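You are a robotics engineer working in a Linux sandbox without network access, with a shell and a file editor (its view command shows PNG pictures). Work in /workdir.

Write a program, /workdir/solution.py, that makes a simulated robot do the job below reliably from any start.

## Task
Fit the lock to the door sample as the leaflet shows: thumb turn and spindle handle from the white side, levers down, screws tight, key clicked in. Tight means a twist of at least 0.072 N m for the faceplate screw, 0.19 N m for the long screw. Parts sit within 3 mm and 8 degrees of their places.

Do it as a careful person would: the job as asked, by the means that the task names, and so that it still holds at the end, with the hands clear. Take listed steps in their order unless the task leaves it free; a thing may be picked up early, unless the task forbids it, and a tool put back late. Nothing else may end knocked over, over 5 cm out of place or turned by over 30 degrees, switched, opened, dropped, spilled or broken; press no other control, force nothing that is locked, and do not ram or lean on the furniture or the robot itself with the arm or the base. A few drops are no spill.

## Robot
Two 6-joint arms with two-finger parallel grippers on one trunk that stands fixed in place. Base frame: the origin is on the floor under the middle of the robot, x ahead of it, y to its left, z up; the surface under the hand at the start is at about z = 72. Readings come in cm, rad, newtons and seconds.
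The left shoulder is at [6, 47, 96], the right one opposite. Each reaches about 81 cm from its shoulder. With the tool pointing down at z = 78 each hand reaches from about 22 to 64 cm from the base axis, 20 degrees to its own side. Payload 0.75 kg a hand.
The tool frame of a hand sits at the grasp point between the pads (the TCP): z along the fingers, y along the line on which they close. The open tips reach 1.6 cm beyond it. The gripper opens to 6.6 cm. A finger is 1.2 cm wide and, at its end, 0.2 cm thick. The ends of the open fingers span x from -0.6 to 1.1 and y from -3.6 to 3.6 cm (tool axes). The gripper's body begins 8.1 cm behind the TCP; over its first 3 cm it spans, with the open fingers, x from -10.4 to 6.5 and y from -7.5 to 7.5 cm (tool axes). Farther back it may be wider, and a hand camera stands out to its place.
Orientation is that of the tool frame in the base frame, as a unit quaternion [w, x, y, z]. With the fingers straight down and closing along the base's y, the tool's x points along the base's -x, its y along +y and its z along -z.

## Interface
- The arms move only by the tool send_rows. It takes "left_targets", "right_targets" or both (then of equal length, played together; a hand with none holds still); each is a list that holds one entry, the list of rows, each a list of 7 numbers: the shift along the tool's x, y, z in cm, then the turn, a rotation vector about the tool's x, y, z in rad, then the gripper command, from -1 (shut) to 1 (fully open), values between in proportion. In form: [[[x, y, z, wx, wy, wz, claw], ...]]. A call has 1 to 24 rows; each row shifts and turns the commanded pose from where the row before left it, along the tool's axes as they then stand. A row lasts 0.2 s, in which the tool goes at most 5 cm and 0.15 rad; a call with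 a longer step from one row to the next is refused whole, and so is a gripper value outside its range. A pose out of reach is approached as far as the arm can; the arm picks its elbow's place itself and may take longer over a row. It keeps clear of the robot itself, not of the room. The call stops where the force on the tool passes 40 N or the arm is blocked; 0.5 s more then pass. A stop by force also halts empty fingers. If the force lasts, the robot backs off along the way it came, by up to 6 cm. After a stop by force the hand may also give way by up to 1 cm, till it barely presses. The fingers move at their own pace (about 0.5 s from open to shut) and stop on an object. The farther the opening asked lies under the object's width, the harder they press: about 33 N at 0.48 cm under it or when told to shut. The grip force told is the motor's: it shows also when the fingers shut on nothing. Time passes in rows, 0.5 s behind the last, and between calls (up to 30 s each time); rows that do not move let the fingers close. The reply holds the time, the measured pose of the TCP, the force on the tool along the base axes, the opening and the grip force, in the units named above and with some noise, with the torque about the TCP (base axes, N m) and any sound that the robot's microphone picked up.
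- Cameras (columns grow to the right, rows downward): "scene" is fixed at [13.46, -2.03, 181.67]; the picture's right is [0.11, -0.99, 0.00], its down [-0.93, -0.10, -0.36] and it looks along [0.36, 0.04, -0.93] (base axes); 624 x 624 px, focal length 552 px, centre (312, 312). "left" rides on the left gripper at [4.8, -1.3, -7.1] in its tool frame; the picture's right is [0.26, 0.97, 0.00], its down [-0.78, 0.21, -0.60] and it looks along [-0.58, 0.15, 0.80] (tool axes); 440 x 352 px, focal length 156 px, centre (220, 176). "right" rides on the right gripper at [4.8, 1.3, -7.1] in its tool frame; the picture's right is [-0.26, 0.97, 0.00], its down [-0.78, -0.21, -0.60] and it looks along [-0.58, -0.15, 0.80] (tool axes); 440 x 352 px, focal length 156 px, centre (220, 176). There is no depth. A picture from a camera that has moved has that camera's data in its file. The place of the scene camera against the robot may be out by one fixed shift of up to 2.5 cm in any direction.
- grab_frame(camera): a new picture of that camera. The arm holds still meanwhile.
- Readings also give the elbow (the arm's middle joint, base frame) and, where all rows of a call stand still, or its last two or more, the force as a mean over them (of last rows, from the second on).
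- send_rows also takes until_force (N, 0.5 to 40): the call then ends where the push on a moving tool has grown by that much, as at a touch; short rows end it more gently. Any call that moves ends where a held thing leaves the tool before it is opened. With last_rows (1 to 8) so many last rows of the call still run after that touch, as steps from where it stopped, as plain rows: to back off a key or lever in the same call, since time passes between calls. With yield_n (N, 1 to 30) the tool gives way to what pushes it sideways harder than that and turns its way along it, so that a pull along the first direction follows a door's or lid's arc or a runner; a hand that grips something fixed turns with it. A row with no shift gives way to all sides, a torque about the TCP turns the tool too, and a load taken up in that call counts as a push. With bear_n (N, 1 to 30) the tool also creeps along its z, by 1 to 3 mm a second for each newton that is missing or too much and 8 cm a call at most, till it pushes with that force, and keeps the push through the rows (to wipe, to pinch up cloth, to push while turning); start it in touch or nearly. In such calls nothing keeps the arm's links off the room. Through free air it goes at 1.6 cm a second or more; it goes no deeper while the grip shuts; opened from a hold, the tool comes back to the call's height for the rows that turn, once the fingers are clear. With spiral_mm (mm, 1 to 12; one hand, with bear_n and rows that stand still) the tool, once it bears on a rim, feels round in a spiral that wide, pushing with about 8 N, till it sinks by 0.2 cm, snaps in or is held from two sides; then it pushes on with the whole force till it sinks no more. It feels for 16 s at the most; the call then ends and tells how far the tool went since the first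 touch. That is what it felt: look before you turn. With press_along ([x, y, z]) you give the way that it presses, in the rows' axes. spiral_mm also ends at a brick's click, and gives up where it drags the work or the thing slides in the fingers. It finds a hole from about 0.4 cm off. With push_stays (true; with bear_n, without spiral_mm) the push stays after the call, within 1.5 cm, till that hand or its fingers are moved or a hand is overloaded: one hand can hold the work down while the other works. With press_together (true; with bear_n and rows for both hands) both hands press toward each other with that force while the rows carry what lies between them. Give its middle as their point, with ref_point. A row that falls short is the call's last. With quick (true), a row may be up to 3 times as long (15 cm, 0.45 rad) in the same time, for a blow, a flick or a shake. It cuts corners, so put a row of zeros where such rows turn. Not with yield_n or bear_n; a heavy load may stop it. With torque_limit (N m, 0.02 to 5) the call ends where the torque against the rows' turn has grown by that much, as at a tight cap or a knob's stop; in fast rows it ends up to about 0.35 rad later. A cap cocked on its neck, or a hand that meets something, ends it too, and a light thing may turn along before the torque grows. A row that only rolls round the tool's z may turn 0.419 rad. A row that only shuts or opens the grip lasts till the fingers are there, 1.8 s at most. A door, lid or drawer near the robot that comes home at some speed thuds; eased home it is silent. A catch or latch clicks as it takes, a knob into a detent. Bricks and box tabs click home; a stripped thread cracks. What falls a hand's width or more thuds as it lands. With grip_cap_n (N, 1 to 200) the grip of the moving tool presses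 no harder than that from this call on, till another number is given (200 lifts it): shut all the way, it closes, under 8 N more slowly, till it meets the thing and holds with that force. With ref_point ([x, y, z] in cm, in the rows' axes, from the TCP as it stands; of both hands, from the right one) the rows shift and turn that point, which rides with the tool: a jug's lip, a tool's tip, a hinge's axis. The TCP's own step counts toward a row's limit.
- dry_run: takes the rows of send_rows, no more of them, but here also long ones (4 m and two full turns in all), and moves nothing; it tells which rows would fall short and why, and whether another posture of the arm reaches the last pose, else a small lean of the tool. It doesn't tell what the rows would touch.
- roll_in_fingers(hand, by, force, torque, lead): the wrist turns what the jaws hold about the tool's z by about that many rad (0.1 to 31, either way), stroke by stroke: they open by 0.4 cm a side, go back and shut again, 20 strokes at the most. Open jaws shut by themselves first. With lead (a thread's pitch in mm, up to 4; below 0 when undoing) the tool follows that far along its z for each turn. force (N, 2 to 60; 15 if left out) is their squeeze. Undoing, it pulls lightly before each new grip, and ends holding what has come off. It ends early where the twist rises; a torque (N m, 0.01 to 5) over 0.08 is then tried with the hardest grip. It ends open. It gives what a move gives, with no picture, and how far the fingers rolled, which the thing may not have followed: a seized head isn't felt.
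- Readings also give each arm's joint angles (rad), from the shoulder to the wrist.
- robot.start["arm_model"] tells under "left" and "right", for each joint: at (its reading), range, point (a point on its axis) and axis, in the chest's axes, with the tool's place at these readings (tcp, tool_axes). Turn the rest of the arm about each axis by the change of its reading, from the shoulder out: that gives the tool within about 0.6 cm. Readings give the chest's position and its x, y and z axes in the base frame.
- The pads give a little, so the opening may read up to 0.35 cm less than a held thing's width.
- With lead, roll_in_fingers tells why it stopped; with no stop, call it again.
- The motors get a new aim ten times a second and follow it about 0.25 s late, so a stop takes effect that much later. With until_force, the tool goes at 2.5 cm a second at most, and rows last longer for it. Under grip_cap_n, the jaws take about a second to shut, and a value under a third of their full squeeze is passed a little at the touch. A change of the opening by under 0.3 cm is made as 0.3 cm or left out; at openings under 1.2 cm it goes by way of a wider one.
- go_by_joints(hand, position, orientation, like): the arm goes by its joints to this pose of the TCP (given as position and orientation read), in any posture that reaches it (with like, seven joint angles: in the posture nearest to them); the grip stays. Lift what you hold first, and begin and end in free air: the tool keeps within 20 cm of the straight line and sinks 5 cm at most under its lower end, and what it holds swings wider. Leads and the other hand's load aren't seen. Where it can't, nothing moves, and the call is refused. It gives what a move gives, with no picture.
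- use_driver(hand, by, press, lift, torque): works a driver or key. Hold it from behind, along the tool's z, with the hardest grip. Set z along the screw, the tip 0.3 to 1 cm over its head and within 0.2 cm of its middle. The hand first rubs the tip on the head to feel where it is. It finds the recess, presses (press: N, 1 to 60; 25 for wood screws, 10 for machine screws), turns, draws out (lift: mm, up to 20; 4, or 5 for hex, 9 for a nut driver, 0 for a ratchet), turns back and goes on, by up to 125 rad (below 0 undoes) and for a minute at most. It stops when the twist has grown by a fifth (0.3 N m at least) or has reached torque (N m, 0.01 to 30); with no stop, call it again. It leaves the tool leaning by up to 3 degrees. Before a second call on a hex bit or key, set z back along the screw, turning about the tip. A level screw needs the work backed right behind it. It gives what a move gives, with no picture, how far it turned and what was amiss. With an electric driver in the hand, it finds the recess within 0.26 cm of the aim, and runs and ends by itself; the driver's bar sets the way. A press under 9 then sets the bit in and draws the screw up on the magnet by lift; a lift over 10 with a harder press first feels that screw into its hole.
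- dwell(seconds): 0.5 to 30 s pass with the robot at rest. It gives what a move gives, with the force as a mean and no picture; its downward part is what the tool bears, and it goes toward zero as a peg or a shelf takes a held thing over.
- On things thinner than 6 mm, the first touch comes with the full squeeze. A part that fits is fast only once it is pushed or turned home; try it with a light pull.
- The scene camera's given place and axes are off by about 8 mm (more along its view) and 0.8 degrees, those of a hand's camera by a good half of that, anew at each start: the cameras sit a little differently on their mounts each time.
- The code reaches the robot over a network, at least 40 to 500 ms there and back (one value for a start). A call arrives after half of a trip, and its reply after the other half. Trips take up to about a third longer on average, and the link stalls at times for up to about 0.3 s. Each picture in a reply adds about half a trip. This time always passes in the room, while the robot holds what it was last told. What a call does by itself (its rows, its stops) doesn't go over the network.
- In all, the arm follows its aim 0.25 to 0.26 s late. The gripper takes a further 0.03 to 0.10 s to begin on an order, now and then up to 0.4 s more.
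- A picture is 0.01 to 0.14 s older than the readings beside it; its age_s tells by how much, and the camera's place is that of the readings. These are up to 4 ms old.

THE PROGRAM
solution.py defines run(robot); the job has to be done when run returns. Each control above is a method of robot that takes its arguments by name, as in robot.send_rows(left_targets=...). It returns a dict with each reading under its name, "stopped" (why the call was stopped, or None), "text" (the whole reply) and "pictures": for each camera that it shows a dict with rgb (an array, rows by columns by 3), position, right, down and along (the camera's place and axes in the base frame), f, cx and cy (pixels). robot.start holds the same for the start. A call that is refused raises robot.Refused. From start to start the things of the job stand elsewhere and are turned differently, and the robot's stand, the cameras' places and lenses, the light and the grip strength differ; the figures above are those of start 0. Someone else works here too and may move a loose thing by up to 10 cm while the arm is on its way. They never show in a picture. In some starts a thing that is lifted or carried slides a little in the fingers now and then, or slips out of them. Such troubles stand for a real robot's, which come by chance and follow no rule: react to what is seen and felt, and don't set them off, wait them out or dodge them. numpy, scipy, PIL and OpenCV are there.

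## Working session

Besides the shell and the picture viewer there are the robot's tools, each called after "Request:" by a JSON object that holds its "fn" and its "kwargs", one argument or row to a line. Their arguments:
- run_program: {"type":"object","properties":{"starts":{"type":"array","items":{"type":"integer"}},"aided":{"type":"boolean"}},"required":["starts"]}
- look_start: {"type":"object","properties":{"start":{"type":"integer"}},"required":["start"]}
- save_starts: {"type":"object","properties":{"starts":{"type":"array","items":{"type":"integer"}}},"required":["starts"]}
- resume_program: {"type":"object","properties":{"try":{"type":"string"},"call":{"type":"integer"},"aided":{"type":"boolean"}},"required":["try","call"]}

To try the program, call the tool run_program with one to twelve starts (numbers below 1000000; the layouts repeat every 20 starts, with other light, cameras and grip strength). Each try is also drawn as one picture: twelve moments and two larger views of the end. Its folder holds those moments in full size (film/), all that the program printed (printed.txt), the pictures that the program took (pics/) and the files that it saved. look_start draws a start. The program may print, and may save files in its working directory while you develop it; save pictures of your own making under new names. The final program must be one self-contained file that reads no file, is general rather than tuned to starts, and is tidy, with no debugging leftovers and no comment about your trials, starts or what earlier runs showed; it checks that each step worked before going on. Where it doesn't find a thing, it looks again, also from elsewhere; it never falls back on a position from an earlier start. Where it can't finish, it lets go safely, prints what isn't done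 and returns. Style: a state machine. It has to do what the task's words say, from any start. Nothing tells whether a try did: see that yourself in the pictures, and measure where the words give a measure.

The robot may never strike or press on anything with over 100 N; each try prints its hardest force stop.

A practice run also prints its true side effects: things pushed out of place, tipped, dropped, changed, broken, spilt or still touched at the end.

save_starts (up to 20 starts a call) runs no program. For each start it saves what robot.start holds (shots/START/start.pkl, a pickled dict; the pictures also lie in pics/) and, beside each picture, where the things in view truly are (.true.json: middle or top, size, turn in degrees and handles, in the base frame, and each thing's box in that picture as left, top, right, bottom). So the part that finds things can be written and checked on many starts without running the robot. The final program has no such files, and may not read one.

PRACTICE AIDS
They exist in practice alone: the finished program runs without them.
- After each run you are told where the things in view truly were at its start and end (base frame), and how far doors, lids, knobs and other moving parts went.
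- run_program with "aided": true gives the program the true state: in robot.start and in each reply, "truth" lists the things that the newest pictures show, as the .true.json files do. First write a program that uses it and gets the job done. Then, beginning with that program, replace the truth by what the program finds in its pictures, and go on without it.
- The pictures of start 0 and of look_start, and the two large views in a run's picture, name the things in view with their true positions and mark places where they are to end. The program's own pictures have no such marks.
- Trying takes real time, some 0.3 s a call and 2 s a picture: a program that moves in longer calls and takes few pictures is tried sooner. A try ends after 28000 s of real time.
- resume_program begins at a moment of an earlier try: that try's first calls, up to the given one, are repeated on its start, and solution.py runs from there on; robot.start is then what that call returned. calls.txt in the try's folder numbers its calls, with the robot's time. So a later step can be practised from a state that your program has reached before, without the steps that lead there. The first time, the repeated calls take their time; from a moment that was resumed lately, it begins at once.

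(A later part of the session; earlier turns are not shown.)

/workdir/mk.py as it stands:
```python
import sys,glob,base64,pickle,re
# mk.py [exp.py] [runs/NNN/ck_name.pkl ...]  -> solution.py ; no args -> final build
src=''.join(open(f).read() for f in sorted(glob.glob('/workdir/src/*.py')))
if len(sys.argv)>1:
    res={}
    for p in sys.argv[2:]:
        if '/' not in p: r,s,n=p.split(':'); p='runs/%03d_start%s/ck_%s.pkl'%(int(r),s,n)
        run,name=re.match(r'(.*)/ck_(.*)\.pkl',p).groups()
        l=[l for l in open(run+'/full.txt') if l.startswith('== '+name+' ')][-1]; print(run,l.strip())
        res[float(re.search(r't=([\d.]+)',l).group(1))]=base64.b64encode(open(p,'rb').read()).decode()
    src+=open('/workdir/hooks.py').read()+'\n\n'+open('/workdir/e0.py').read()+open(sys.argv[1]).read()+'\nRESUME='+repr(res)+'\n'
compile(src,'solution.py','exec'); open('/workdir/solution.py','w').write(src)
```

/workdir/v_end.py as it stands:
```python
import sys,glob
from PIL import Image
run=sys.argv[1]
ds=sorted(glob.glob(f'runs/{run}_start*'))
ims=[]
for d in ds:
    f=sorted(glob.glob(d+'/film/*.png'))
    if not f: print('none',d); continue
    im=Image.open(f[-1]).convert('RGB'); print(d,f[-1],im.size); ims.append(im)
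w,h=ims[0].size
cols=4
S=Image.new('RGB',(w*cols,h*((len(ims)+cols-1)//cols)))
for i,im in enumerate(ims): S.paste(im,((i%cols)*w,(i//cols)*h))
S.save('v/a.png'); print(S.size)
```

```bash
cd /workdir; ls; python3 v_end.py 146; grep -n -i "pop" runs/146*/full.txt | head -30; wc -l src/*
```

```text
bot.py
cylP.pkl
dev.py
e0.py
e1.py
e2.py
e3.py
e4.py
e5.py
e6.py
e7.py
e8.py
e9.py
ed.py
fl.py
fs.py
hooks.py
kin.py
lay.py
ld.py
lg.sh
main.py
mdl.py
mk.py
mont.py
o1.txt
o2.txt
old
p.py
pics
ps.py
runs
sheet.py
shots
solution.py
src
start0
t_a.py
t_b.py
t_c.py
t_co.py
t_d.py
t_d1.py
t_d2.py
t_d3.py
t_d4.py
t_e.py
t_f.py
t_h.py
t_k.py
t_k2.py
t_k3.py
t_k4.py
t_k5.py
t_l.py
t_ld.py
t_li.py
t_m.py
t_p.py
t_q.py
t_r.py
t_s.py
t_s2.py
t_s5.py
t_sn.py
t_u.py
t_v.py
t_w.py
t_x.py
t_z.py
tr.sh
v
v_end.py
x.py
x0.py
x1.py
x1.sh
x2.py
zs.py
runs/146_start400 runs/146_start400/film/11_1384s.png (640, 400)
runs/146_start401 runs/146_start401/film/11_1282s.png (640, 400)
runs/146_start404 runs/146_start404/film/11_1419s.png (640, 400)
runs/146_start405 runs/146_start405/film/11_1426s.png (640, 400)
runs/146_start407 runs/146_start407/film/11_1792s.png (640, 400)
runs/146_start409 runs/146_start409/film/11_1416s.png (640, 400)
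runs/146_start412 runs/146_start412/film/11_1508s.png (640, 400)
(2560, 800)
   111 src/10_geometry.py
   165 src/20_shape.py
   240 src/30_models.py
   249 src/40_vision.py
   117 src/45_search.py
   140 src/50_scene.py
    88 src/55_kinematics.py
   438 src/58_arm.py
   215 src/60_grasps.py
   259 src/70_bench.py
   182 src/75_hands.py
   183 src/78_fitting.py
   307 src/80_steps.py
    83 src/90_machine.py
  2777 total
```

View /workdir/v/a.png

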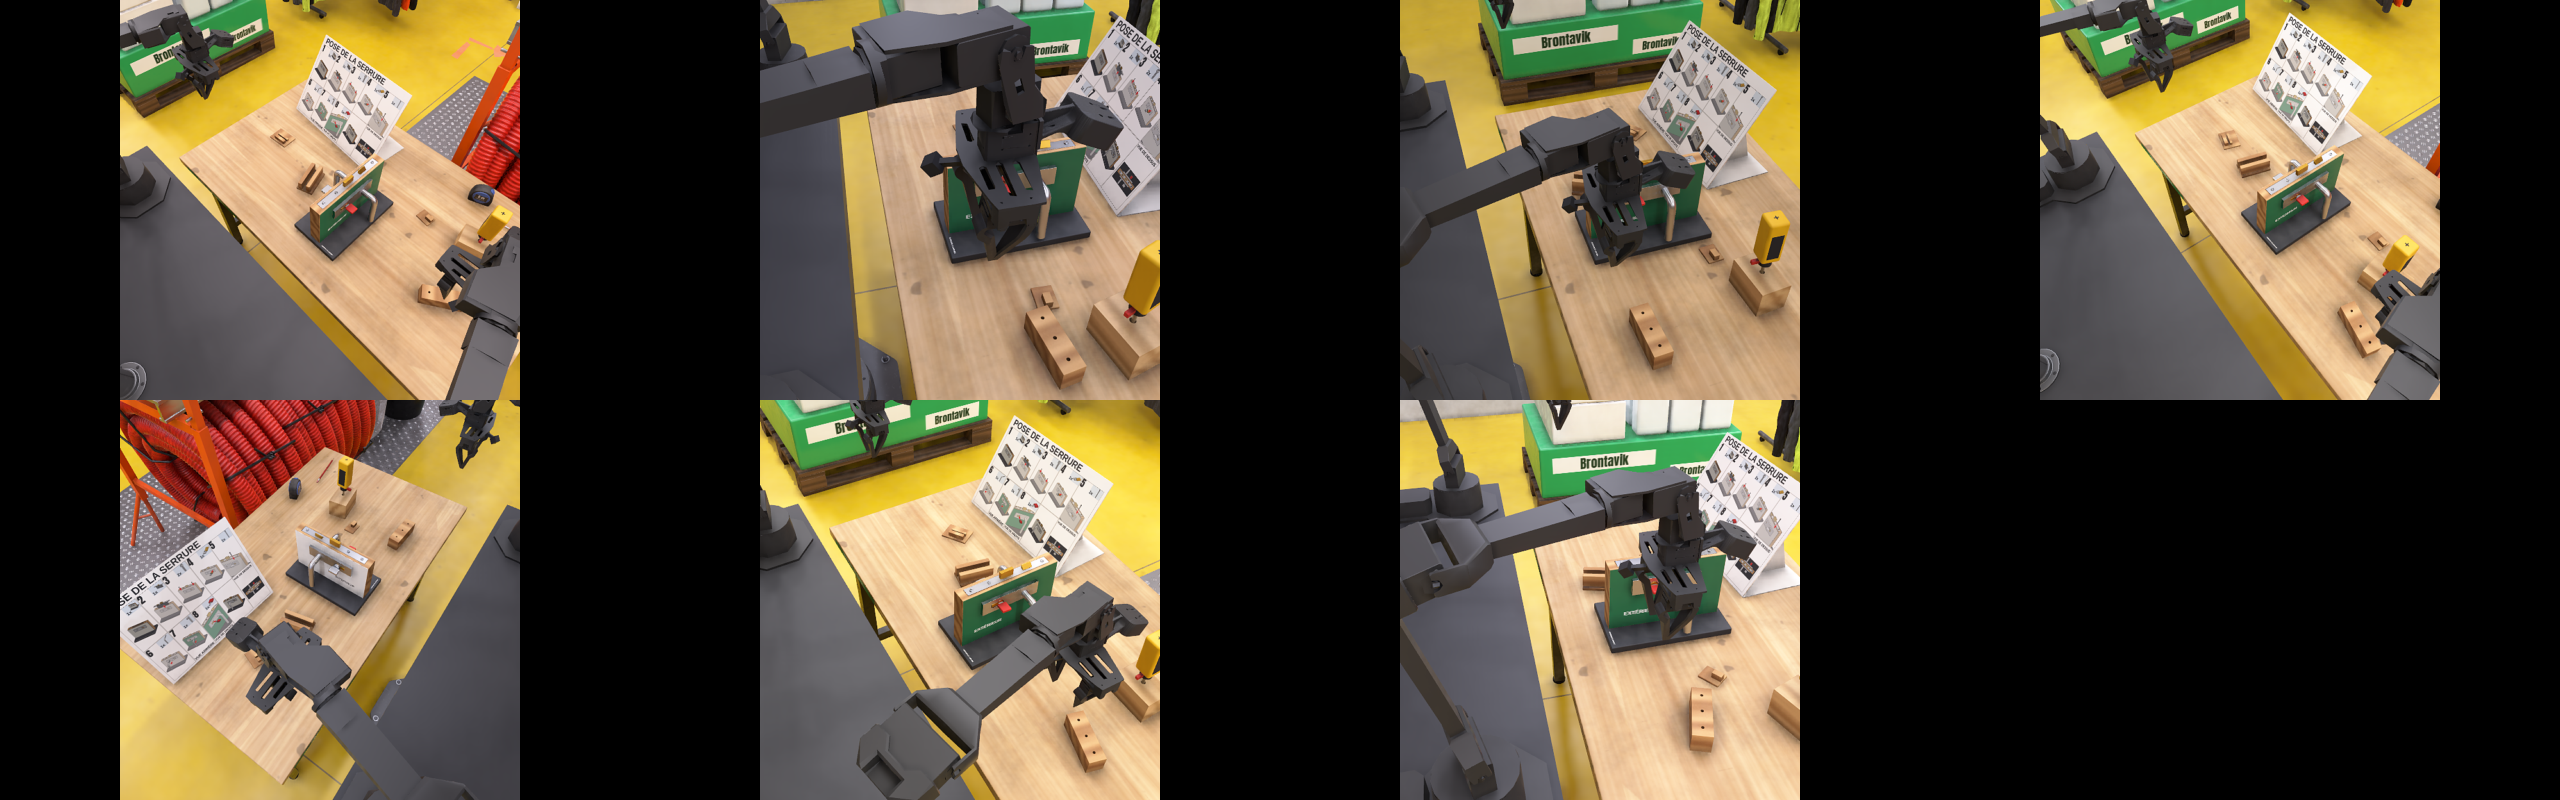

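```bash
cd /workdir; cat src/80_steps.py src/90_machine.py
```

```text
# ----------------------------------------------------------------------------
# The steps of the job.
# ----------------------------------------------------------------------------

FREE_REACH, LADEN_REACH, WRIST_REACH = 74.5, 68.0, 58.5     # level distances from a shoulder
PUSH_REACH = 49.0                                           # farther ahead, the waists push sideways too feebly
DOOR_HOLDS = 6.5                                            # a push that does not slide the door sample
PAYLOAD = 7.0
SPINDLE_SEAT = pose((SPINDLE_X, PLATE_FACE, HOLE_HEIGHT))


class Job(Inserting):
    def __init__(self, robot):
        super().__init__(robot)
        self.door_place = None      # where the door sample stood at first

    # Where the door sample stands

    def site_costs(self, shifts, purpose):
        """What speaks against each shift of the door sample, above all for the part that is to go in next:
        the arms' reach, and things that stand in the way of its base or of the hanging levers."""
        door, solids = self.door.pose, self.scene.solids([self.door, *self.door.borne])

        def beyond(arm, point, reach):
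            return np.maximum(arm.span(place(door, point) + shifts) - reach, 0)

        def hindrance(arm, way):
            lever = place(door, [(SPINDLE_X, -y * arm.sense, 3.4) for y in PLATE_FACE + NECK + np.arange(way + 1)])
            return (5 * np.maximum(0.8 - gaps(lever + shifts[:, None], TUBE, solids), 0)
                    + beyond(arm, (SPINDLE_X, -22.6 * arm.sense, 0), WRIST_REACH))

        laden = [beyond(arm, PILOT_X * X, LADEN_REACH) for arm in (self.left, self.right)]
        screws = (beyond(self.right, PILOT_X * X, FREE_REACH) + np.min(laden, 0)
                  + beyond(self.left, 0 * X, LADEN_REACH - 2))
        spindle, socket = hindrance(self.left, 11), hindrance(self.right, 5)
        too_far = np.maximum(place(door, SPINDLE_X * X)[0] + shifts[:, 0] - PUSH_REACH, 0)
        needs = {self.lock: 4 * screws + 2 * (laden[1] > 1.5) + 4 * np.minimum(spindle + socket, 1),
                 self.spindle: 20 * spindle + 4 * np.minimum(socket, 1), self.socket: 20 * socket + too_far}
        base = place(door, lattice((-14.5, -8.5), (14.5, 8.5), 1) + 0.4 * Z)
        rim = np.vstack([base[0], base[-1], base[:, 0], base[:, -1]])
        room = np.array([gaps(rim + share * shifts[:, None], 0, solids) for share in np.linspace(0, 1, 6)])
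        return (needs[purpose] + 0.3 * np.linalg.norm(shifts, axis=1) + 0.3 * np.abs(shifts[:, 1])
                + 1000 * (room.min(0) < np.minimum(room[0] - 0.1, 1)) + 2 * np.maximum(2.5 - room[-1], 0))

    def site_door(self, purpose):
        """Slides the door sample to where there is reach and room to put a part in, as long as that is worth it."""
        if self.door_place is None:
            self.door_place = self.door.pose[:3, 3]
        for effort in (3, 12, 12):
            shifts = lattice((-16, -8), (16, 8), 1).reshape(-1, 3)
            away = self.door.pose[:3, 3] + shifts - self.door_place
            shifts = shifts[(np.abs(away[:, :2] - (-5.5, 0)) < (10, 8.5)).all(1) | ~shifts.any(1)]
            shift = shifts[np.argmin(self.site_costs(shifts, purpose) + effort * shifts.any(1))]
            if not shift.any():
                return
            self.shift_door(shift)

    def return_door(self):
        for _ in range(3):
            away = flat(self.door_place - self.door.pose[:3, 3])
            if np.linalg.norm(away) < 3.8:
                return
            self.shift_door(away - 2 * unit(away))
        raise Trouble("the door sample is not back in its place")

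    def shift_door(self, shift):
        """The arm whose soft waist has less to bear slides the door sample, and takes some of its weight meanwhile."""
        door, way, options = self.door, unit(shift), []
        for arm in self.scene.arms:
            places = [shifted(door.pose, shift + 6 * way), door.pose]
            merits, joints = rate(arm, door, door.grasps, places, without=door.borne)
            merits = np.minimum(merits, rate(arm, door, door.grasps, [door.pose])[0])
            points = place(door.pose, door.grasps["pose"][:, :3, 3])
            merits -= (0.3 * np.abs(np.cross(points - arm.shoulder[:3, 3], way)[:, 2])
                       + (0.1 + abs(way[1])) * np.abs(door.grasps["pose"][:, 0, 3]))
            options += [(merits[choice], arm, door.grasps[choice], joints[choice, -1]) for choice in best_of(merits, 1)]
        if not options:
            raise Trouble("the hands find no way to shift the door sample")
        _, arm, grasp, standoff = max(options, key=lambda option: option[0])
        self.park(arm.other)
        self.take(arm, door, grasp, standoff)
        with door.trying(grasp):
            arm.haul(shifted(arm.tool.pose, shift), 25, force=3 * way + PAYLOAD * Z)
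        arm.rest()
        self.release_door(arm)
        self.find_door()

    def release_door(self, arm):
        self.let_go(arm)
        self.note(self.door, upright(self.door.pose), 0.4, 3)
        self.park(arm)

    # The lock and its screws

    def fit_lock(self):
        arm, lock = self.left, self.lock
        course = Course(lock, self.door, [pose(DOOR_TOP * Z)], -Z, (0, 0, -7.4), 7.1, hover=3.5)
        self.door.shape = door_shape(lock_in=course.engaged)
        self.fetch(arm, course, lift=6, tilt=20)
        eyes = self.oversee(course, 17)
        self.enter(course, eyes, 0.6)
        if not self.slide(course, 0.6, longest=1.2):
            raise Trouble("the lock sticks in its mortise")
        self.door.shape = door_shape(lock_in=True)
        for radius in (0.15, 0.2, 0.25, 0.3, 0.3):
            self.bear(course, 0.3, 2)
            self.stir(course, radius, 3)
            self.let_go(arm, self.door)
            self.door.loosen(lying(self.door.pose, 0.1, 0.4))
            lock.reset(self.door, pose((DOOR_TOP + 0.15) * Z), doubt([0.1, 0.1, 0.15], [1, 0.6, 0.5]))
            if lock in self.see([arm, *eyes], self.door, lock) and course.short + 11 * abs(lock.local[2, 0]) < 0.19:
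                self.scene.tie(lock, self.door, course.place(0), doubt([0.1, 0.08, 0.02], [0.5, 0.1, 0.3]))
                return
            self.take(arm, lock, lock.taken, arm.joints)
        raise Trouble("the faceplate does not lie flush")

    def set_screw(self, screw, x):
        arm, length = self.right, screw.shape.length
        seats = spun(pose((x, 0, DOOR_TOP + PROUD + 0.2)))
        course = Course(screw, self.door, seats, -Z, -length * Z, length - PROUD - 0.2, hover=2)
        self.fetch(arm, course, lift=length - 0.5, tilt=60)
        eyes = self.oversee(course, 11)
        for _ in range(6):
            self.enter(course, eyes, 0.4)
            if arm.haul(course.tool(0), 1.5, stride=0.6) < 0.5:
                break
            self.draw_out(course)
        else:
            raise Trouble(f"the {screw.name} does not go in")
        self.let_go(arm, self.door)
        screw.reset(self.door, pose((x, 0, DOOR_TOP + PROUD)), doubt(0.03, [1, 1, 0]))
        self.confirm(screw, [arm, *eyes])

    def drive(self, screw):
        """Sets the bit on a screw and bears on it, which starts the motor, until the clutch clicks.
        The screw is tight if it has sunk by then, or if the clutch clicks again on a second go."""
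        arm, clicks = self.driver.bearer or self.right, 0
        if arm.span(screw.pose[:3, 3]) > max(LADEN_REACH, arm.other.span(screw.pose[:3, 3])) + 1.5:
            arm = arm.other
        course = Course(self.driver, screw, spun(np.eye(4)), -Z, (0, 0, 0), 0, hover=3)
        self.fetch(arm, course, lift=8, tilt=25)
        eyes = self.oversee(course, 12)
        self.glance(course, eyes)
        for _ in range(10):
            self.creep(course, eyes, 0.25)
            for depth in (0.5, 0.75, 1.0, 1.25):
                if course.short < 0.4 - depth:
                    arm.follow(arm.track([course.tool(-depth)]), pace=0.06, free=False)
            if course.astray < 0.13:
                if self.press(course, (2, 4, 7, 10, 13) + (16,) * 8) and not self.press(course, (16, 16)):
                    clicks += 1
                    if screw.local[2, 3] + course.short < DOOR_TOP + PROUD - 0.3 or clicks > 1:
                        break
                screw.loosen(doubt([0, 0, 0.25], 0))
                self.driver.loosen(0.2 * self.driver.play)
        else:
            raise Trouble(f"the {screw.name} is not tight")
        self.draw_bit(course)
        screw.reset(self.door, pose((*screw.local[:2, 3], DOOR_TOP + 0.4)), doubt(0.03, [1, 1, 0]))

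    def find_block(self, arm):
        """The hand that bears the driver sees only what is under it, so it goes all round the block's place."""
        block, was, tool = self.block, self.block.pose, arm.tool.pose
        options = [(0.55, was)]
        for angle in np.arange(0, 360, 72) + RANDOM.uniform(0, 72):
            lookout = shifted(tool, 2 * Z + 2 * flat(tool[:3, 2]) + 6.5 * turn(Z * angle * DEG) @ X)
            with suppress(Trouble):
                arm.travel(arm.nearest(lookout, arm.joints), pace=3, tilt=25)
            views = {arm: arm.look()}
            for shift in lattice((-9, -9), (9, 9), 3).reshape(-1, 3):
                block.reset(None, shifted(was, shift), lying(was, 1.5, 8))
                fit = self.scene.fit(views, block)[0]
                options.append((fit.proof, upright(fit.poses[0])))
        where = max(options, key=lambda option: option[0])[1]
        block.reset(None, where, lying(was, 0.5, 3))
        if where is was:
            raise Trouble("the tool block is nowhere to be seen")

    def stow_driver(self):
        arm, angles = self.right, np.arange(-16, 17, 8)
        seats = [pose(0.6 * Z, turn(Z * angle * DEG)) for angle in angles]
        course = Course(self.driver, self.block, seats, -Z, (0, 0, 0), 6.4, costs=0.006 * angles ** 2)
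        self.fetch(arm, course, lift=8, tilt=25)
        if not course.engaged and not any(self.see([arm], self.block) for _ in range(2)):
            self.find_block(arm)
            self.fetch(arm, course, lift=8, tilt=25)
        self.enter(course, [], 0.6)
        self.slide(course, 0.2, longest=1.2)
        if course.short > 1.5:
            raise Trouble("the driver sticks in its block")
        if abs(heading(inverse(course.place(0)) @ self.driver.pose)) > 4 * DEG:
            arm.line(course.tool(course.short + 0.1), free=False)
        self.let_go(arm)
        self.driver.loosen(doubt(0.15, [1.5, 1.5, 10]))
        if not self.see([arm], self.driver):
            self.examine(self.driver, [arm])
        if abs(heading(inverse(self.block.pose) @ self.driver.pose)) > 23 * DEG:
            raise Trouble("the driver has turned in its block")

    # The parts that go in from the sides

    def fit_level(self, arm, course, lift, distance, back):
        """Puts a part in along a level way and presses it home, if need be while the other hand holds `back`."""
        part = course.part
        self.fetch(arm, course, lift)
        self.scene.snapped &= course.engaged
        eyes = self.oversee(course, distance)
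        self.enter(course, eyes, 0.55)
        if back is self.spindle or not self.send_home(course, eyes, DOOR_HOLDS, 0.15):
            self.brace(arm.other, back, part.pose[:3, 3])
            if not self.send_home(course, [], 11 if back is self.door else 6, 0.25):
                raise Trouble(f"the {part.name} does not go home")
        if back is self.spindle:
            back.reset(self.door, SPINDLE_SEAT, doubt([0.04, 0.15, 0.04], 1.5))
        self.let_go(arm, self.door)
        if arm.other.backing is not None:
            self.withdraw(arm.other)
        self.door.loosen(lying(self.door.pose, 0.2, 0.7))
        part.reset(self.door, inverse(self.door.pose) @ course.place(0.05), doubt([0.04, 0.2, 0.04], 1.5))
        self.confirm(part, [arm, *eyes])
        if not course.is_home():
            raise Trouble(f"the {part.name} has not stayed home")

    def fit_cylinder(self):
        course = Course(self.cylinder, self.door, [pose((CYLINDER_X, -0.1, HOLE_HEIGHT))], -Y, (-0.8, -3, 0), 6.02)
        self.fit_level(self.left, course, 3, 14, self.door)

    def fit_spindle(self):
        course = Course(self.spindle, self.door, [SPINDLE_SEAT], -Y, -SPINDLE * Y, SPINDLE)
        self.fit_level(self.left, course, 6, 14, self.door)
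        self.spindle.play = doubt([0.03, 0.5, 0.03], [2, 1, 2])

    def fit_socket(self):
        seat = pose(-2 * PLATE_FACE * Y, turn(np.pi * Z))
        course = Course(self.socket, self.spindle, [seat], Y, (0, 0, 0), 1.76, snaps=True)
        self.fit_level(self.right, course, 6, 12, self.spindle)

    def fit_key(self):
        course = Course(self.key, self.cylinder, [pose(-3 * Y)], Y, 2.6 * Y, 2.6, snaps=True)
        self.fit_level(self.right, course, 3, 10, self.cylinder)

    # After trouble

    def recover(self):
        """Brings both arms to rest and clear of things, and finds out anew what they hold."""
        for arm in self.scene.arms:
            arm.rest()
            arm.links.loosen(np.eye(6) * (0.3 * DEG) ** 2)
        for arm in self.scene.arms:
            if arm.load is self.door:
                self.release_door(arm)
            elif arm.load is not None and arm.opening < 0.08:
                self.lose(arm)
        for arm in self.free_arms:
            with suppress(Trouble):
                if arm.claw == -1 or arm.clearance(arm.joints) < 1.5:
                    self.withdraw(arm)
            self.park(arm)
        for arm in self.scene.arms:
            if arm.load is not None:
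                self.draw_out(self.course)
                arm.load.mishaps += 1
                is_found = any(self.regain(arm) for _ in range(2))
                is_awkward = arm.load.mishaps > 2 and arm.load.weight < 2
                if (is_awkward or not is_found) and not self.course.engaged:
                    self.park(arm.other)
                    self.lay_down(arm)
        if self.scene.floor == BENCH:
            self.find_door()

    def lose(self, arm):
        """The load has left the fingers: it has either sunk into its hole or fallen somewhere."""
        part, course = arm.load, self.course
        part.known, arm.load = course.engaged, None
        part.hand_to(self.door if course.engaged and part is not self.driver else None)
        if course.engaged and course.way[2] < -0.5:
            part.local = shifted(part.local, -course.short * Z)

    def give_up(self):
        """Leaves nothing in the hands, and the tool and the door sample in their places if it can."""
        troubles = Trouble, self.robot.Refused, np.linalg.LinAlgError
        with suppress(*troubles):
            self.recover()
            if self.driver.bearer is not None:
                self.stow_driver()
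        for arm in self.scene.arms:
            with suppress(*troubles):
                self.unload(arm)
        with suppress(*troubles):
            if self.door_place is not None and len(self.free_arms) == 2:
                self.return_door()
        for arm in self.scene.arms:
            with suppress(*troubles):
                self.unload(arm)

    def unload(self, arm):
        if arm.load is not None and (arm.load is self.door or self.course.engaged):
            self.let_go(arm)
        elif arm.load is not None:
            self.lay_down(arm)
        self.park(arm)

    def clear_hands(self):
        for arm in self.scene.arms:
            self.park(arm)


# ----------------------------------------------------------------------------
# The state machine.
# ----------------------------------------------------------------------------

class State(Enum):
    FIND_DOOR = "find the door sample"
    FIND_THINGS = "find the parts and the driver"
    DOOR_IN_REACH = "slide the door sample within reach"
    LOCK = "put the lock into its mortise"
    SET_NEAR = "set the near faceplate screw"
    SET_FAR = "set the far faceplate screw"
    DRIVE_FAR = "tighten the far faceplate screw"
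    DRIVE_NEAR = "tighten the near faceplate screw"
    STOW = "put the driver back"
    CYLINDER = "put the cylinder in from the white side"
    SET_LONG = "set the long screw"
    DRIVE_LONG = "tighten the long screw"
    STOW_AGAIN = "put the driver back for good"
    ROOM_FOR_SPINDLE = "make room for the spindle handle"
    SPINDLE = "put the spindle handle in from the white side"
    ROOM_FOR_SOCKET = "make room for the socket handle"
    SOCKET = "snap the socket handle on"
    KEY = "click the key in"
    DOOR_BACK = "slide the door sample back"
    CLEAR = "take the hands clear"
    RECOVER = "recover from trouble"
    GIVE_UP = "let go safely"
    END = "end"


ATTEMPTS = 7


def steps(job):
    """The working states in their order, each with its action. An action raises Trouble unless it has worked."""
    near, far, long = job.screws
    return {
        State.FIND_DOOR: job.find_door,
        State.FIND_THINGS: job.find_things,
        State.DOOR_IN_REACH: lambda: job.site_door(job.lock),
        State.LOCK: job.fit_lock,
        State.SET_NEAR: lambda: job.set_screw(near, -PILOT_X),
        State.SET_FAR: lambda: job.set_screw(far, PILOT_X),
        State.DRIVE_FAR: lambda: job.drive(far),
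        State.DRIVE_NEAR: lambda: job.drive(near),
        State.STOW: job.stow_driver,
        State.CYLINDER: job.fit_cylinder,
        State.SET_LONG: lambda: job.set_screw(long, LONG_SCREW_X),
        State.DRIVE_LONG: lambda: job.drive(long),
        State.STOW_AGAIN: job.stow_driver,
        State.ROOM_FOR_SPINDLE: lambda: job.site_door(job.spindle),
        State.SPINDLE: job.fit_spindle,
        State.ROOM_FOR_SOCKET: lambda: job.site_door(job.socket),
        State.SOCKET: job.fit_socket,
        State.KEY: job.fit_key,
        State.DOOR_BACK: job.return_door,
        State.CLEAR: job.clear_hands,
    }


def run(robot):
    job = Job(robot)
    actions = {**steps(job), State.RECOVER: job.recover}
    pending, failures = list(steps(job)), 0
    state = pending[0]
    while state is not State.END:
        if state is State.GIVE_UP:
            job.give_up()
            print("Not done:", "; ".join(step.value for step in pending))
            return
        try:
            actions[state]()
        except (Trouble, robot.Refused, np.linalg.LinAlgError) as trouble:
            print(f"Could not {state.value}: {trouble}")
            failures += 1
            state = State.RECOVER if failures < ATTEMPTS else State.GIVE_UP
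        else:
            if state is not State.RECOVER:
                pending, failures = pending[1:], 0
            state = pending[0] if pending else State.END
    print("The lock is fitted.")
```

```bash
cd /workdir; python3 mk.py && python3 t_u.py; awk 'length>120' solution.py | wc -l; wc solution.py; cp solution.py old/final_147.py; rm -rf old/src_147; cp -r src old/src_147; python3 -m pyflakes solution.py 2>&1 | head; grep -n -E "open\(|pickle|truth|imwrite|save|print\(" solution.py; df -h /workdir | tail -1
```

```text
def run
arg own_effect self
arg stir self
arg bear self
0
  2777  16832 140859 solution.py
python3.13: No module named pyflakes
2765:            print("Not done:", "; ".join(step.value for step in pending))
2770:            print(f"Could not {state.value}: {trouble}")
2777:    print("The lock is fitted.")
/dev/vda        252G   17G   65G  21% /
```

```bash
cd /workdir; sed -n 1,60p solution.py; grep -n "#" solution.py | grep -v -- "# ----" | head -150
```

```text
"""Fits a mortise lock to a door sample with two arms.

The hand cameras fit edge models of the things, from which one Kalman filter learns both where the
things are and how far the arms' readings are off. A state machine, at the end of the file, goes
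through the steps of the leaflet; each step checks its result, and trouble leads to a new attempt.
"""
import re
from contextlib import contextmanager, suppress
from enum import Enum
from functools import cached_property

import cv2
import numpy as np
from scipy.sparse.csgraph import dijkstra
from scipy.spatial.distance import cdist
from scipy.spatial.transform import Rotation
from scipy.special import erfcx

# ----------------------------------------------------------------------------
# Geometry. Lengths are in cm, poses are 4 x 4 matrices.
# ----------------------------------------------------------------------------

X, Y, Z = np.eye(3)
DEG = np.pi / 180
BENCH, BENCH_EDGE = 72.0, 31.0      # the z of its top, and the x at which it begins
RANDOM = np.random.default_rng(0)


def unit(v):
    v = np.asarray(v, float)
    return v / np.maximum(np.linalg.norm(v, axis=-1, keepdims=True), 1e-9)


def turn(vector):
    """The rotation matrix of a rotation vector."""
    return cv2.Rodrigues(np.array(vector, float))[0]


def turn_vector(matrix):
    return Rotation.from_matrix(matrix).as_rotvec()


def flat(v):
    return np.multiply(v, [1, 1, 0])


def pose(position=(0, 0, 0), rotation=None):
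    result = np.eye(4)
    result[:3, 3] = position
    if rotation is not None:
        result[:3, :3] = rotation
    return result


def inverse(p):
    return pose(-p[:3, :3].T @ p[:3, 3], p[:3, :3].T)


def place(p, points):
    """Points carried by a pose, or by each of an array of poses."""
20:# Geometry. Lengths are in cm, poses are 4 x 4 matrices.
25:BENCH, BENCH_EDGE = 72.0, 31.0      # the z of its top, and the x at which it begins
115:# Shapes: the edges that a camera sees of a thing, and the solids that hide them.
118:# What changes across an edge, from inside to outside, in (light, red - blue, red - green).
126:    LEAST = 0.5     # the share of its edges that a picture must show
129:        self.marks = np.zeros((0, 18))   # point, tangent, two face normals, outward, cue, weight, length
130:        self.rods = np.zeros((0, 17))    # centre, tangent, two face normals, radius, taper, cue, weight, length
131:        self.spots = np.zeros((0, 4))    # point, colour
132:        self.solids = []                 # (pose, half sizes, is it round about its z)
280:# The things of the job.
520:# Vision: fitting shapes to the edges of a picture.
769:# Search: where on the bench a shape stands, by its colours and then by its edges.
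772:WOOD_TONE = np.array([0.17, 0.23])      # the usual logarithms of red to green and of green to blue
810:    RANGE = 15      # a shape can be told from so many times its size away
886:# The scene: a tree of frames whose errors one Kalman filter keeps track of.
965:        self.clicks = 0             # how many clicks and snaps have been heard
966:        self.snapped = False        # whether a snap has been heard, and no pop since
967:        self.floor = BENCH + 23     # the arms stay above it; it is lowered once all things are found
1026:# Kinematics of one arm, for whole arrays of postures at once.
1114:# One arm: its calibration, its ways through free air and its closed-loop moves.
1176:    STIFFNESS = np.array([43, 265, 227, 30, 100, 10.0])    # N m / rad
1177:    LEVERS = np.array([60, 55, 40, 14, 22, 10.0])          # about how far the hand goes per rad
1178:    WEIGHTS = np.array([8.0, 8.0, 3.5])                    # N, as if they hung at the elbow, the wrist and the tool
1179:    SHOULDER_LIFTS = 10.2                                  # N m
1180:    SLACK = doubt(0.07, 0.15, lever=(0, 0, 10))            # what the calibration cannot explain
1213:    # Readings
1261:    # Postures
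1377:    # Moves
1552:# Grasps: which to take, and how to change one by way of the other hand.
1596:        self.taken, self.mishaps = None, 0      # the last grasp, and the troubles since it was picked up
1767:# The things on the bench, and how they are found.
1771:LOOKOUTS = np.array([(33, 20, 0.05, 0.4), (36, 39, 0.05, 0.1), (54, 36, 0.2, 0.1),      # x, y, lean, turn inward
1832:            shank = shank[shank["pose"][:, 2, 0] > 0]       # with the camera on the head's side
1851:        self.rests = {self.lock: (holder, 8.3), self.cylinder: (cradle, 2.5),      # with the part's height on it
2026:# Taking, handing over and letting go.
2030:    course = None       # that of the part that was fetched last
2208:# Putting a part into its hole.
2211:SIDE_PUSH = 9.5     # for a harder one the aim would lead the soft waist so far that the arm counts as blocked
2391:# The steps of the job.
2394:FREE_REACH, LADEN_REACH, WRIST_REACH = 74.5, 68.0, 58.5     # level distances from a shoulder
2395:PUSH_REACH = 49.0                                           # farther ahead, the waists push sideways too feebly
2396:DOOR_HOLDS = 6.5                                            # a push that does not slide the door sample
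2404:        self.door_place = None      # where the door sample stood at first
2406:    # Where the door sample stands
2482:    # The lock and its screws
2589:    # The parts that go in from the sides
2631:    # After trouble
2698:# The state machine.
```

Request:
{"fn": "run_program", "kwargs": {
  "starts": [506,513,514,515,517,519,516]
}}

```text
start 506: the program ran to its end; ended at 1344 s after 809 calls; force stops 0; side effects: none; picture: runs/147_start506/film.png
truly, at the start (base frame, cm): mortise lock middle [58.0, 28.2, 77.5], turned -99.0 degrees; lock cylinder middle [62.0, 42.2, 74.5], turned -146.0 degrees; spindle handle middle [37.9, 49.0, 72.9], turned 7.0 degrees; socket handle middle [40.4, -8.7, 72.9], turned 0.0 degrees; door key middle [54.3, -10.3, 74.4], turned -63.0 degrees; faceplate screw middle [44.0, -19.6, 76.8], turned -76.0 degrees; faceplate screw middle [45.0, -23.5, 76.8], turned -76.0 degrees; long screw middle [45.9, -27.4, 75.4], turned -76.0 degrees; door sample middle [52.0, 10.0, 81.2], turned -90.0 degrees; lock holder middle [58.0, 28.2, 74.0], turned -99.0 degrees; screw stand middle [45.0, -23.5, 74.2], turned -76.0 degrees; electric cross screwdriver middle [55.9, -29.0, 87.9], turned -126.0 degrees; way bar (green end pushed in: it drives in; red: o middle [55.5, -28.7, 82.8], slid to 0.5 (shut -0.5, open 0.5); key rest middle [54.4, -10.4, 73.0], turned -63.0 degrees; cylinder rest middle [62.6, 41.3, 73.0], turned -79.0 degrees
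truly, at the end (base frame, cm): mortise lock middle [50.2, 10.1, 87.7], turned -90.0 degrees; lock cylinder middle [46.2, 11.8, 85.4], turned -92.0 degrees; spindle handle middle [53.7, 12.1, 80.5], turned -70.0 degrees; socket handle middle [53.3, 4.4, 80.5], turned 179.0 degrees; door key middle [46.6, 6.9, 85.5], turned -164.0 degrees; faceplate screw middle [40.0, 10.2, 89.7], turned -113.0 degrees; faceplate screw middle [60.2, 10.1, 89.7], turned 172.0 degrees; long screw middle [45.0, 10.1, 88.0], turned 31.0 degrees; electric cross screwdriver middle [55.9, -28.7, 87.9], turned -127.0 degrees; way bar (green end pushed in: it drives in; red: o middle [55.4, -28.4, 82.8], slid to 0.5 (shut -0.5, open 0.5); screw stand middle [45.0, -23.5, 74.2], turned -77.0 degrees; electric cross screwdriver shaft middle [55.8, -28.8, 77.5], turned to -6924.8 degrees (shut 0.0, open 360.0); tool block middle [55.8, -28.8, 75.5], turned -128.0 degrees; lock holder middle [58.0, 28.2, 74.0], turned -99.0 degrees; door sample middle [50.1, 10.2, 81.2], turned -90.0 degrees
truly, parts that move: way bar (green end pushed in: it drives in; red: o slides from -5 (shut) to 5 (open) mm: 5 at the start, 5 to 5 on the way, 5 at the end; electric cross screwdriver shaft turns from 0 (shut) to 360 (open) degrees: -0 at the start, -6924.9 to -0 on the way, -6924.8 at the end
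The lock is fitted.

start 513: the program ran to its end; ended at 1427 s after 806 calls; force stops 0; side effects: none; picture: runs/147_start513/film.png
truly, at the start (base frame, cm): mortise lock middle [55.0, 16.9, 77.5], turned -77.0 degrees; spindle handle middle [39.2, 31.4, 72.9], turned -8.0 degrees; socket handle middle [52.8, -22.2, 72.9], turned -16.0 degrees; door key middle [70.2, -19.8, 74.4], turned -86.0 degrees; faceplate screw middle [48.0, -34.1, 76.8], turned -104.0 degrees; faceplate screw middle [47.0, -38.0, 76.8], turned -104.0 degrees; long screw middle [46.1, -41.9, 75.4], turned -104.0 degrees; door sample middle [57.0, -5.0, 81.2], turned -90.0 degrees; lock holder middle [55.0, 16.9, 74.0], turned -77.0 degrees; screw stand middle [47.0, -38.0, 74.2], turned -104.0 degrees; electric cross screwdriver middle [64.8, -35.8, 87.9], turned -71.0 degrees; way bar (green end pushed in: it drives in; red: o middle [64.4, -36.0, 82.8], slid to 0.5 (shut -0.5, open 0.5)
truly, at the end (base frame, cm): mortise lock middle [55.1, -5.0, 87.7], turned -90.0 degrees; lock cylinder middle [51.1, -3.3, 85.4], turned -92.0 degrees; spindle handle middle [58.5, -3.0, 80.5], turned -90.0 degrees; socket handle middle [58.6, -10.7, 80.5], turned 175.0 degrees; door key middle [51.6, -8.2, 85.5], turned -165.0 degrees; faceplate screw middle [44.9, -5.0, 89.7], turned 130.0 degrees; faceplate screw middle [65.1, -5.0, 89.7], turned 132.0 degrees; long screw middle [49.9, -5.0, 88.0], turned -179.0 degrees; screw stand middle [47.1, -38.0, 74.2], turned -104.0 degrees; electric cross screwdriver middle [64.9, -35.8, 87.9], turned -63.0 degrees; way bar (green end pushed in: it drives in; red: o middle [64.5, -36.0, 82.8], slid to 0.5 (shut -0.5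, open 0.5); cylinder rest middle [58.7, 37.2, 73.0], turned -126.0 degrees; electric cross screwdriver shaft middle [65.1, -35.8, 77.5], turned to -6844.4 degrees (shut 0.0, open 360.0)
truly, parts that move: way bar (green end pushed in: it drives in; red: o slides from -5 (shut) to 5 (open) mm: 5 at the start, 5 to 5 on the way, 5 at the end; electric cross screwdriver shaft turns from 0 (shut) to 360 (open) degrees: -0 at the start, -6844.4 to -0 on the way, -6844.4 at the end
The lock is fitted.

start 514: the program ran to its end; ended at 1417 s after 787 calls; force stops 0; side effects: none; picture: runs/147_start514/film.png
truly, at the start (base frame, cm): mortise lock middle [55.6, 22.2, 77.5], turned -115.0 degrees; lock cylinder middle [61.2, 42.2, 74.5], turned -165.0 degrees; spindle handle middle [46.6, 36.2, 72.9], turned 0.0 degrees; socket handle middle [48.8, -11.3, 72.9], turned -32.0 degrees; door key middle [66.3, -13.1, 74.4], turned -54.0 degrees; faceplate screw middle [39.8, -28.0, 76.8], turned -63.0 degrees; faceplate screw middle [41.6, -31.6, 76.8], turned -63.0 degrees; long screw middle [43.4, -35.2, 75.4], turned -63.0 degrees; electric cross screwdriver middle [57.0, -30.8, 87.9], turned -126.0 degrees; screw stand middle [41.6, -31.6, 74.2], turned -63.0 degrees; way bar (green end pushed in: it drives in; red: o middle [56.6, -30.6, 82.8], slid to 0.5 (shut -0.5, open 0.5); door sample middle [57.0, 5.0, 81.2], turned -90.0 degrees; tool block middle [57.1, -30.9, 75.5], turned -126.0 degrees; lock holder middle [55.6, 22.2, 74.0], turned -115.0 degrees
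truly, at the end (base frame, cm): mortise lock middle [55.0, 5.4, 87.7], turned -90.0 degrees; lock cylinder middle [51.0, 7.1, 85.4], turned -92.0 degrees; spindle handle middle [58.5, 7.2, 80.5], turned 87.0 degrees; socket handle middle [58.5, -0.4, 80.5], turned 3.0 degrees; door key middle [51.5, 2.2, 85.5], turned -171.0 degrees; faceplate screw middle [44.9, 5.4, 89.7], turned -111.0 degrees; faceplate screw middle [65.1, 5.3, 89.7], turned 91.0 degrees; long screw middle [49.8, 5.4, 88.0], turned -14.0 degrees; electric cross screwdriver middle [57.1, -30.9, 87.9], turned -126.0 degrees; screw stand middle [41.5, -31.6, 74.2], turned -64.0 degrees; tool block middle [57.2, -31.0, 75.5], turned -126.0 degrees; lock holder middle [55.6, 22.2, 74.0], turned -115.0 degrees
truly, parts that move: way bar (green end pushed in: it drives in; red: o slides from -5 (shut) to 5 (open) mm: 5 at the start, 5 to 5 on the way, 5 at the end; electric cross screwdriver shaft turns from 0 (shut) to 360 (open) degrees: -0 at the start, -11255.6 to -0 on the way, -11255.6 at the end
The lock is fitted.

start 515: the program ran to its end; ended at 1505 s after 787 calls; force stops 0; side effects: none; picture: runs/147_start515/film.png
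truly, at the start (base frame, cm): mortise lock middle [57.5, 22.2, 77.5], turned -64.0 degrees; lock cylinder middle [51.3, 47.1, 74.5], turned 170.0 degrees; spindle handle middle [37.3, 38.0, 72.9], turned -14.0 degrees; socket handle middle [46.4, -10.5, 72.9], turned -10.0 degrees; door key middle [63.3, -15.0, 74.4], turned -129.0 degrees; faceplate screw middle [48.4, -31.7, 76.8], turned -118.0 degrees; faceplate screw middle [46.5, -35.2, 76.8], turned -118.0 degrees; long screw middle [44.7, -38.8, 75.4], turned -118.0 degrees; door sample middle [52.0, 5.0, 81.2], turned -90.0 degrees; lock holder middle [57.5, 22.2, 74.0], turned -64.0 degrees; electric cross screwdriver middle [59.8, -27.3, 87.9], turned -119.0 degrees; cylinder rest middle [51.1, 46.0, 73.0], turned -123.0 degrees; way bar (green end pushed in: it drives in; red: o middle [59.4, -27.0, 82.8], slid to 0.5 (shut -0.5, open 0.5)
truly, at the end (base frame, cm): mortise lock middle [49.9, 5.2, 87.7], turned -90.0 degrees; lock cylinder middle [46.0, 6.8, 85.4], turned -93.0 degrees; spindle handle middle [53.4, 7.1, 80.5], turned -77.0 degrees; socket handle middle [53.2, -0.5, 80.5], turned 179.0 degrees; door key middle [46.3, 1.9, 85.5], turned -7.0 degrees; faceplate screw middle [39.8, 5.3, 89.7], turned 140.0 degrees; faceplate screw middle [60.0, 5.1, 89.7], turned 91.0 degrees; long screw middle [44.7, 5.3, 88.0], turned -91.0 degrees; electric cross screwdriver middle [59.8, -27.1, 87.9], turned -120.0 degrees; screw stand middle [46.5, -35.2, 74.2], turned -118.0 degrees; cylinder rest middle [51.1, 46.0, 73.0], turned -123.0 degrees; tool block middle [60.0, -27.4, 75.5], turned -119.0 degrees
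truly, parts that move: way bar (green end pushed in: it drives in; red: o slides from -5 (shut) to 5 (open) mm: 5 at the start, 5 to 5 on the way, 5 at the end; electric cross screwdriver shaft turns from 0 (shut) to 360 (open) degrees: -0 at the start, -7005.2 to -0 on the way, -7005.2 at the end
The lock is fitted.

start 517: the program ran to its end; ended at 1417 s after 753 calls; force stops 0; side effects: none; picture: runs/147_start517/film.png
truly, at the start (base frame, cm): mortise lock middle [44.8, 21.7, 77.5], turned -91.0 degrees; lock cylinder middle [57.5, 41.0, 74.5], turned 175.0 degrees; spindle handle middle [44.7, 38.0, 72.9], turned -1.0 degrees; socket handle middle [49.8, -15.3, 72.9], turned 10.0 degrees; door key middle [66.3, -15.8, 74.4], turned -84.0 degrees; screw stand middle [48.8, -32.5, 74.2], turned -70.0 degrees; door sample middle [57.0, 0.0, 81.2], turned -90.0 degrees; electric cross screwdriver middle [69.9, -32.9, 87.9], turned -70.0 degrees; way bar (green end pushed in: it drives in; red: o middle [69.5, -33.0, 82.8], slid to 0.5 (shut -0.5, open 0.5); key rest middle [66.3, -16.0, 73.0], turned -84.0 degrees; lock holder middle [44.8, 21.7, 74.0], turned -91.0 degrees; tool block middle [70.0, -32.8, 75.5], turned -70.0 degrees
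truly, at the end (base frame, cm): mortise lock middle [55.0, -0.4, 87.7], turned -90.0 degrees; lock cylinder middle [51.1, 1.3, 85.4], turned -92.0 degrees; spindle handle middle [58.5, 1.6, 80.5], turned -93.0 degrees; socket handle middle [58.5, -6.1, 80.5], turned -9.0 degrees; door key middle [51.6, -3.5, 85.5], turned -168.0 degrees; faceplate screw middle [44.9, -0.3, 89.7], turned 150.0 degrees; faceplate screw middle [65.1, -0.4, 89.7], turned -72.0 degrees; long screw middle [49.8, -0.4, 88.0], turned -116.0 degrees; screw stand middle [48.9, -32.5, 74.2], turned -69.0 degrees; lock holder middle [44.8, 21.7, 74.0], turned -91.0 degrees; electric cross screwdriver middle [69.7, -32.6, 87.9], turned -70.0 degrees; cylinder rest middle [57.5, 39.9, 73.0], turned -118.0 degrees
truly, parts that move: way bar (green end pushed in: it drives in; red: o slides from -5 (shut) to 5 (open) mm: 5 at the start, 5 to 5 on the way, 5 at the end; electric cross screwdriver shaft turns from 0 (shut) to 360 (open) degrees: -0 at the start, -6861.6 to -0 on the way, -6861.5 at the end
The lock is fitted.

start 519: the program ran to its end; ended at 1425 s after 834 calls; force stops 0; side effects: none; picture: runs/147_start519/film.png
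truly, at the start (base frame, cm): mortise lock middle [58.2, 24.6, 77.5], turned -121.0 degrees; lock cylinder middle [60.5, 45.1, 74.5], turned -123.0 degrees; spindle handle middle [46.4, 43.5, 72.9], turned 21.0 degrees; socket handle middle [42.2, -17.9, 72.9], turned 17.0 degrees; door key middle [53.0, -16.1, 74.4], turned -60.0 degrees; key rest middle [53.1, -16.2, 73.0], turned -60.0 degrees; electric cross screwdriver middle [58.1, -32.7, 87.9], turned -56.0 degrees; screw stand middle [44.6, -33.0, 74.2], turned -105.0 degrees; door sample middle [57.0, 5.0, 81.2], turned -90.0 degrees; lock holder middle [58.2, 24.6, 74.0], turned -121.0 degrees; tool block middle [58.2, -32.6, 75.5], turned -56.0 degrees
truly, at the end (base frame, cm): mortise lock middle [55.0, 5.1, 87.7], turned -90.0 degrees; lock cylinder middle [51.1, 6.8, 85.4], turned -93.0 degrees; spindle handle middle [58.5, 7.1, 80.5], turned -89.0 degrees; socket handle middle [58.3, -0.6, 80.5], turned -163.0 degrees; door key middle [51.6, 1.8, 85.5], turned -165.0 degrees; faceplate screw middle [45.0, 5.2, 89.7], turned 146.0 degrees; faceplate screw middle [65.2, 5.1, 89.7], turned -171.0 degrees; long screw middle [49.8, 5.2, 88.0], turned -91.0 degrees; electric cross screwdriver middle [58.0, -32.8, 87.9], turned -57.0 degrees; screw stand middle [44.6, -33.0, 74.2], turned -105.0 degrees; tool block middle [58.2, -32.6, 75.5], turned -56.0 degrees
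truly, parts that move: way bar (green end pushed in: it drives in; red: o slides from -5 (shut) to 5 (open) mm: 5 at the start, 5 to 5 on the way, 5 at the end; electric cross screwdriver shaft turns from 0 (shut) to 360 (open) degrees: -0 at the start, -6947.1 to -0 on the way, -6947 at the end
The lock is fitted.

start 516: the program ran to its end; ended at 1596 s after 903 calls; force stops 0; side effects: none; picture: runs/147_start516/film.png
truly, at the start (base frame, cm): mortise lock middle [53.9, 23.6, 77.5], turned -98.0 degrees; lock cylinder middle [70.4, 36.3, 74.5], turned -141.0 degrees; spindle handle middle [52.6, 41.7, 72.9], turned 29.0 degrees; socket handle middle [50.1, -8.9, 72.9], turned 9.0 degrees; door key middle [60.5, -19.6, 74.4], turned -74.0 degrees; faceplate screw middle [44.1, -23.1, 76.8], turned -54.0 degrees; faceplate screw middle [46.5, -26.3, 76.8], turned -54.0 degrees; long screw middle [48.8, -29.5, 75.4], turned -54.0 degrees; screw stand middle [46.5, -26.3, 74.2], turned -54.0 degrees; lock holder middle [53.9, 23.6, 74.0], turned -98.0 degrees
truly, at the end (base frame, cm): mortise lock middle [60.1, 5.3, 87.7], turned -89.0 degrees; lock cylinder middle [56.1, 6.8, 85.4], turned -91.0 degrees; spindle handle middle [63.5, 7.2, 80.5], turned 90.0 degrees; socket handle middle [63.6, -0.5, 80.5], turned 3.0 degrees; door key middle [56.7, 1.9, 85.5], turned -165.0 degrees; faceplate screw middle [50.0, 5.0, 89.7], turned -110.0 degrees; faceplate screw middle [70.2, 5.4, 89.7], turned 157.0 degrees; long screw middle [54.9, 5.1, 88.0], turned -91.0 degrees; electric cross screwdriver middle [61.8, -34.7, 87.9], turned -58.0 degrees; way bar (green end pushed in: it drives in; red: o middle [61.4, -34.9,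 82.8], slid to 0.5 (shut -0.5, open 0.5); screw stand middle [46.4, -26.3, 74.2], turned -53.0 degrees; lock holder middle [53.9, 23.5, 74.0], turned -98.0 degrees; tool block middle [61.9, -34.6, 75.5], turned -59.0 degrees
truly, parts that move: way bar (green end pushed in: it drives in; red: o slides from -5 (shut) to 5 (open) mm: 5 at the start, 5 to 5 on the way, 5 at the end; electric cross screwdriver shaft turns from 0 (shut) to 360 (open) degrees: -0 at the start, -6948.7 to -0 on the way, -6948.7 at the end
The lock is fitted.
```

```bash
cd /workdir; python3 v_end.py 147; for d in runs/147_*; do echo $d; cat $d/printed.txt; grep -c -i -E "pop|thud|crack" $d/calls.txt; done; head -5 runs/147_start506/calls.txt; ls runs/147_start506
```

```text
runs/147_start506 runs/147_start506/film/11_1344s.png (640, 400)
runs/147_start513 runs/147_start513/film/11_1427s.png (640, 400)
runs/147_start514 runs/147_start514/film/11_1417s.png (640, 400)
runs/147_start515 runs/147_start515/film/11_1505s.png (640, 400)
runs/147_start516 runs/147_start516/film/11_1596s.png (640, 400)
runs/147_start517 runs/147_start517/film/11_1417s.png (640, 400)
runs/147_start519 runs/147_start519/film/11_1425s.png (640, 400)
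(2560, 800)
runs/147_start506
The lock is fitted.
0
runs/147_start513
The lock is fitted.
0
runs/147_start514
The lock is fitted.
0
runs/147_start515
The lock is fitted.
0
runs/147_start516
The lock is fitted.
0
runs/147_start517
The lock is fitted.
0
runs/147_start519
The lock is fitted.
0
1 1.4 s send_rows
2 3.7 s send_rows
3 3.8 s grab_frame
4 6.6 s send_rows
5 6.7 s grab_frame
calls.txt
film
film.png
pics
printed.txt
solution.py
```

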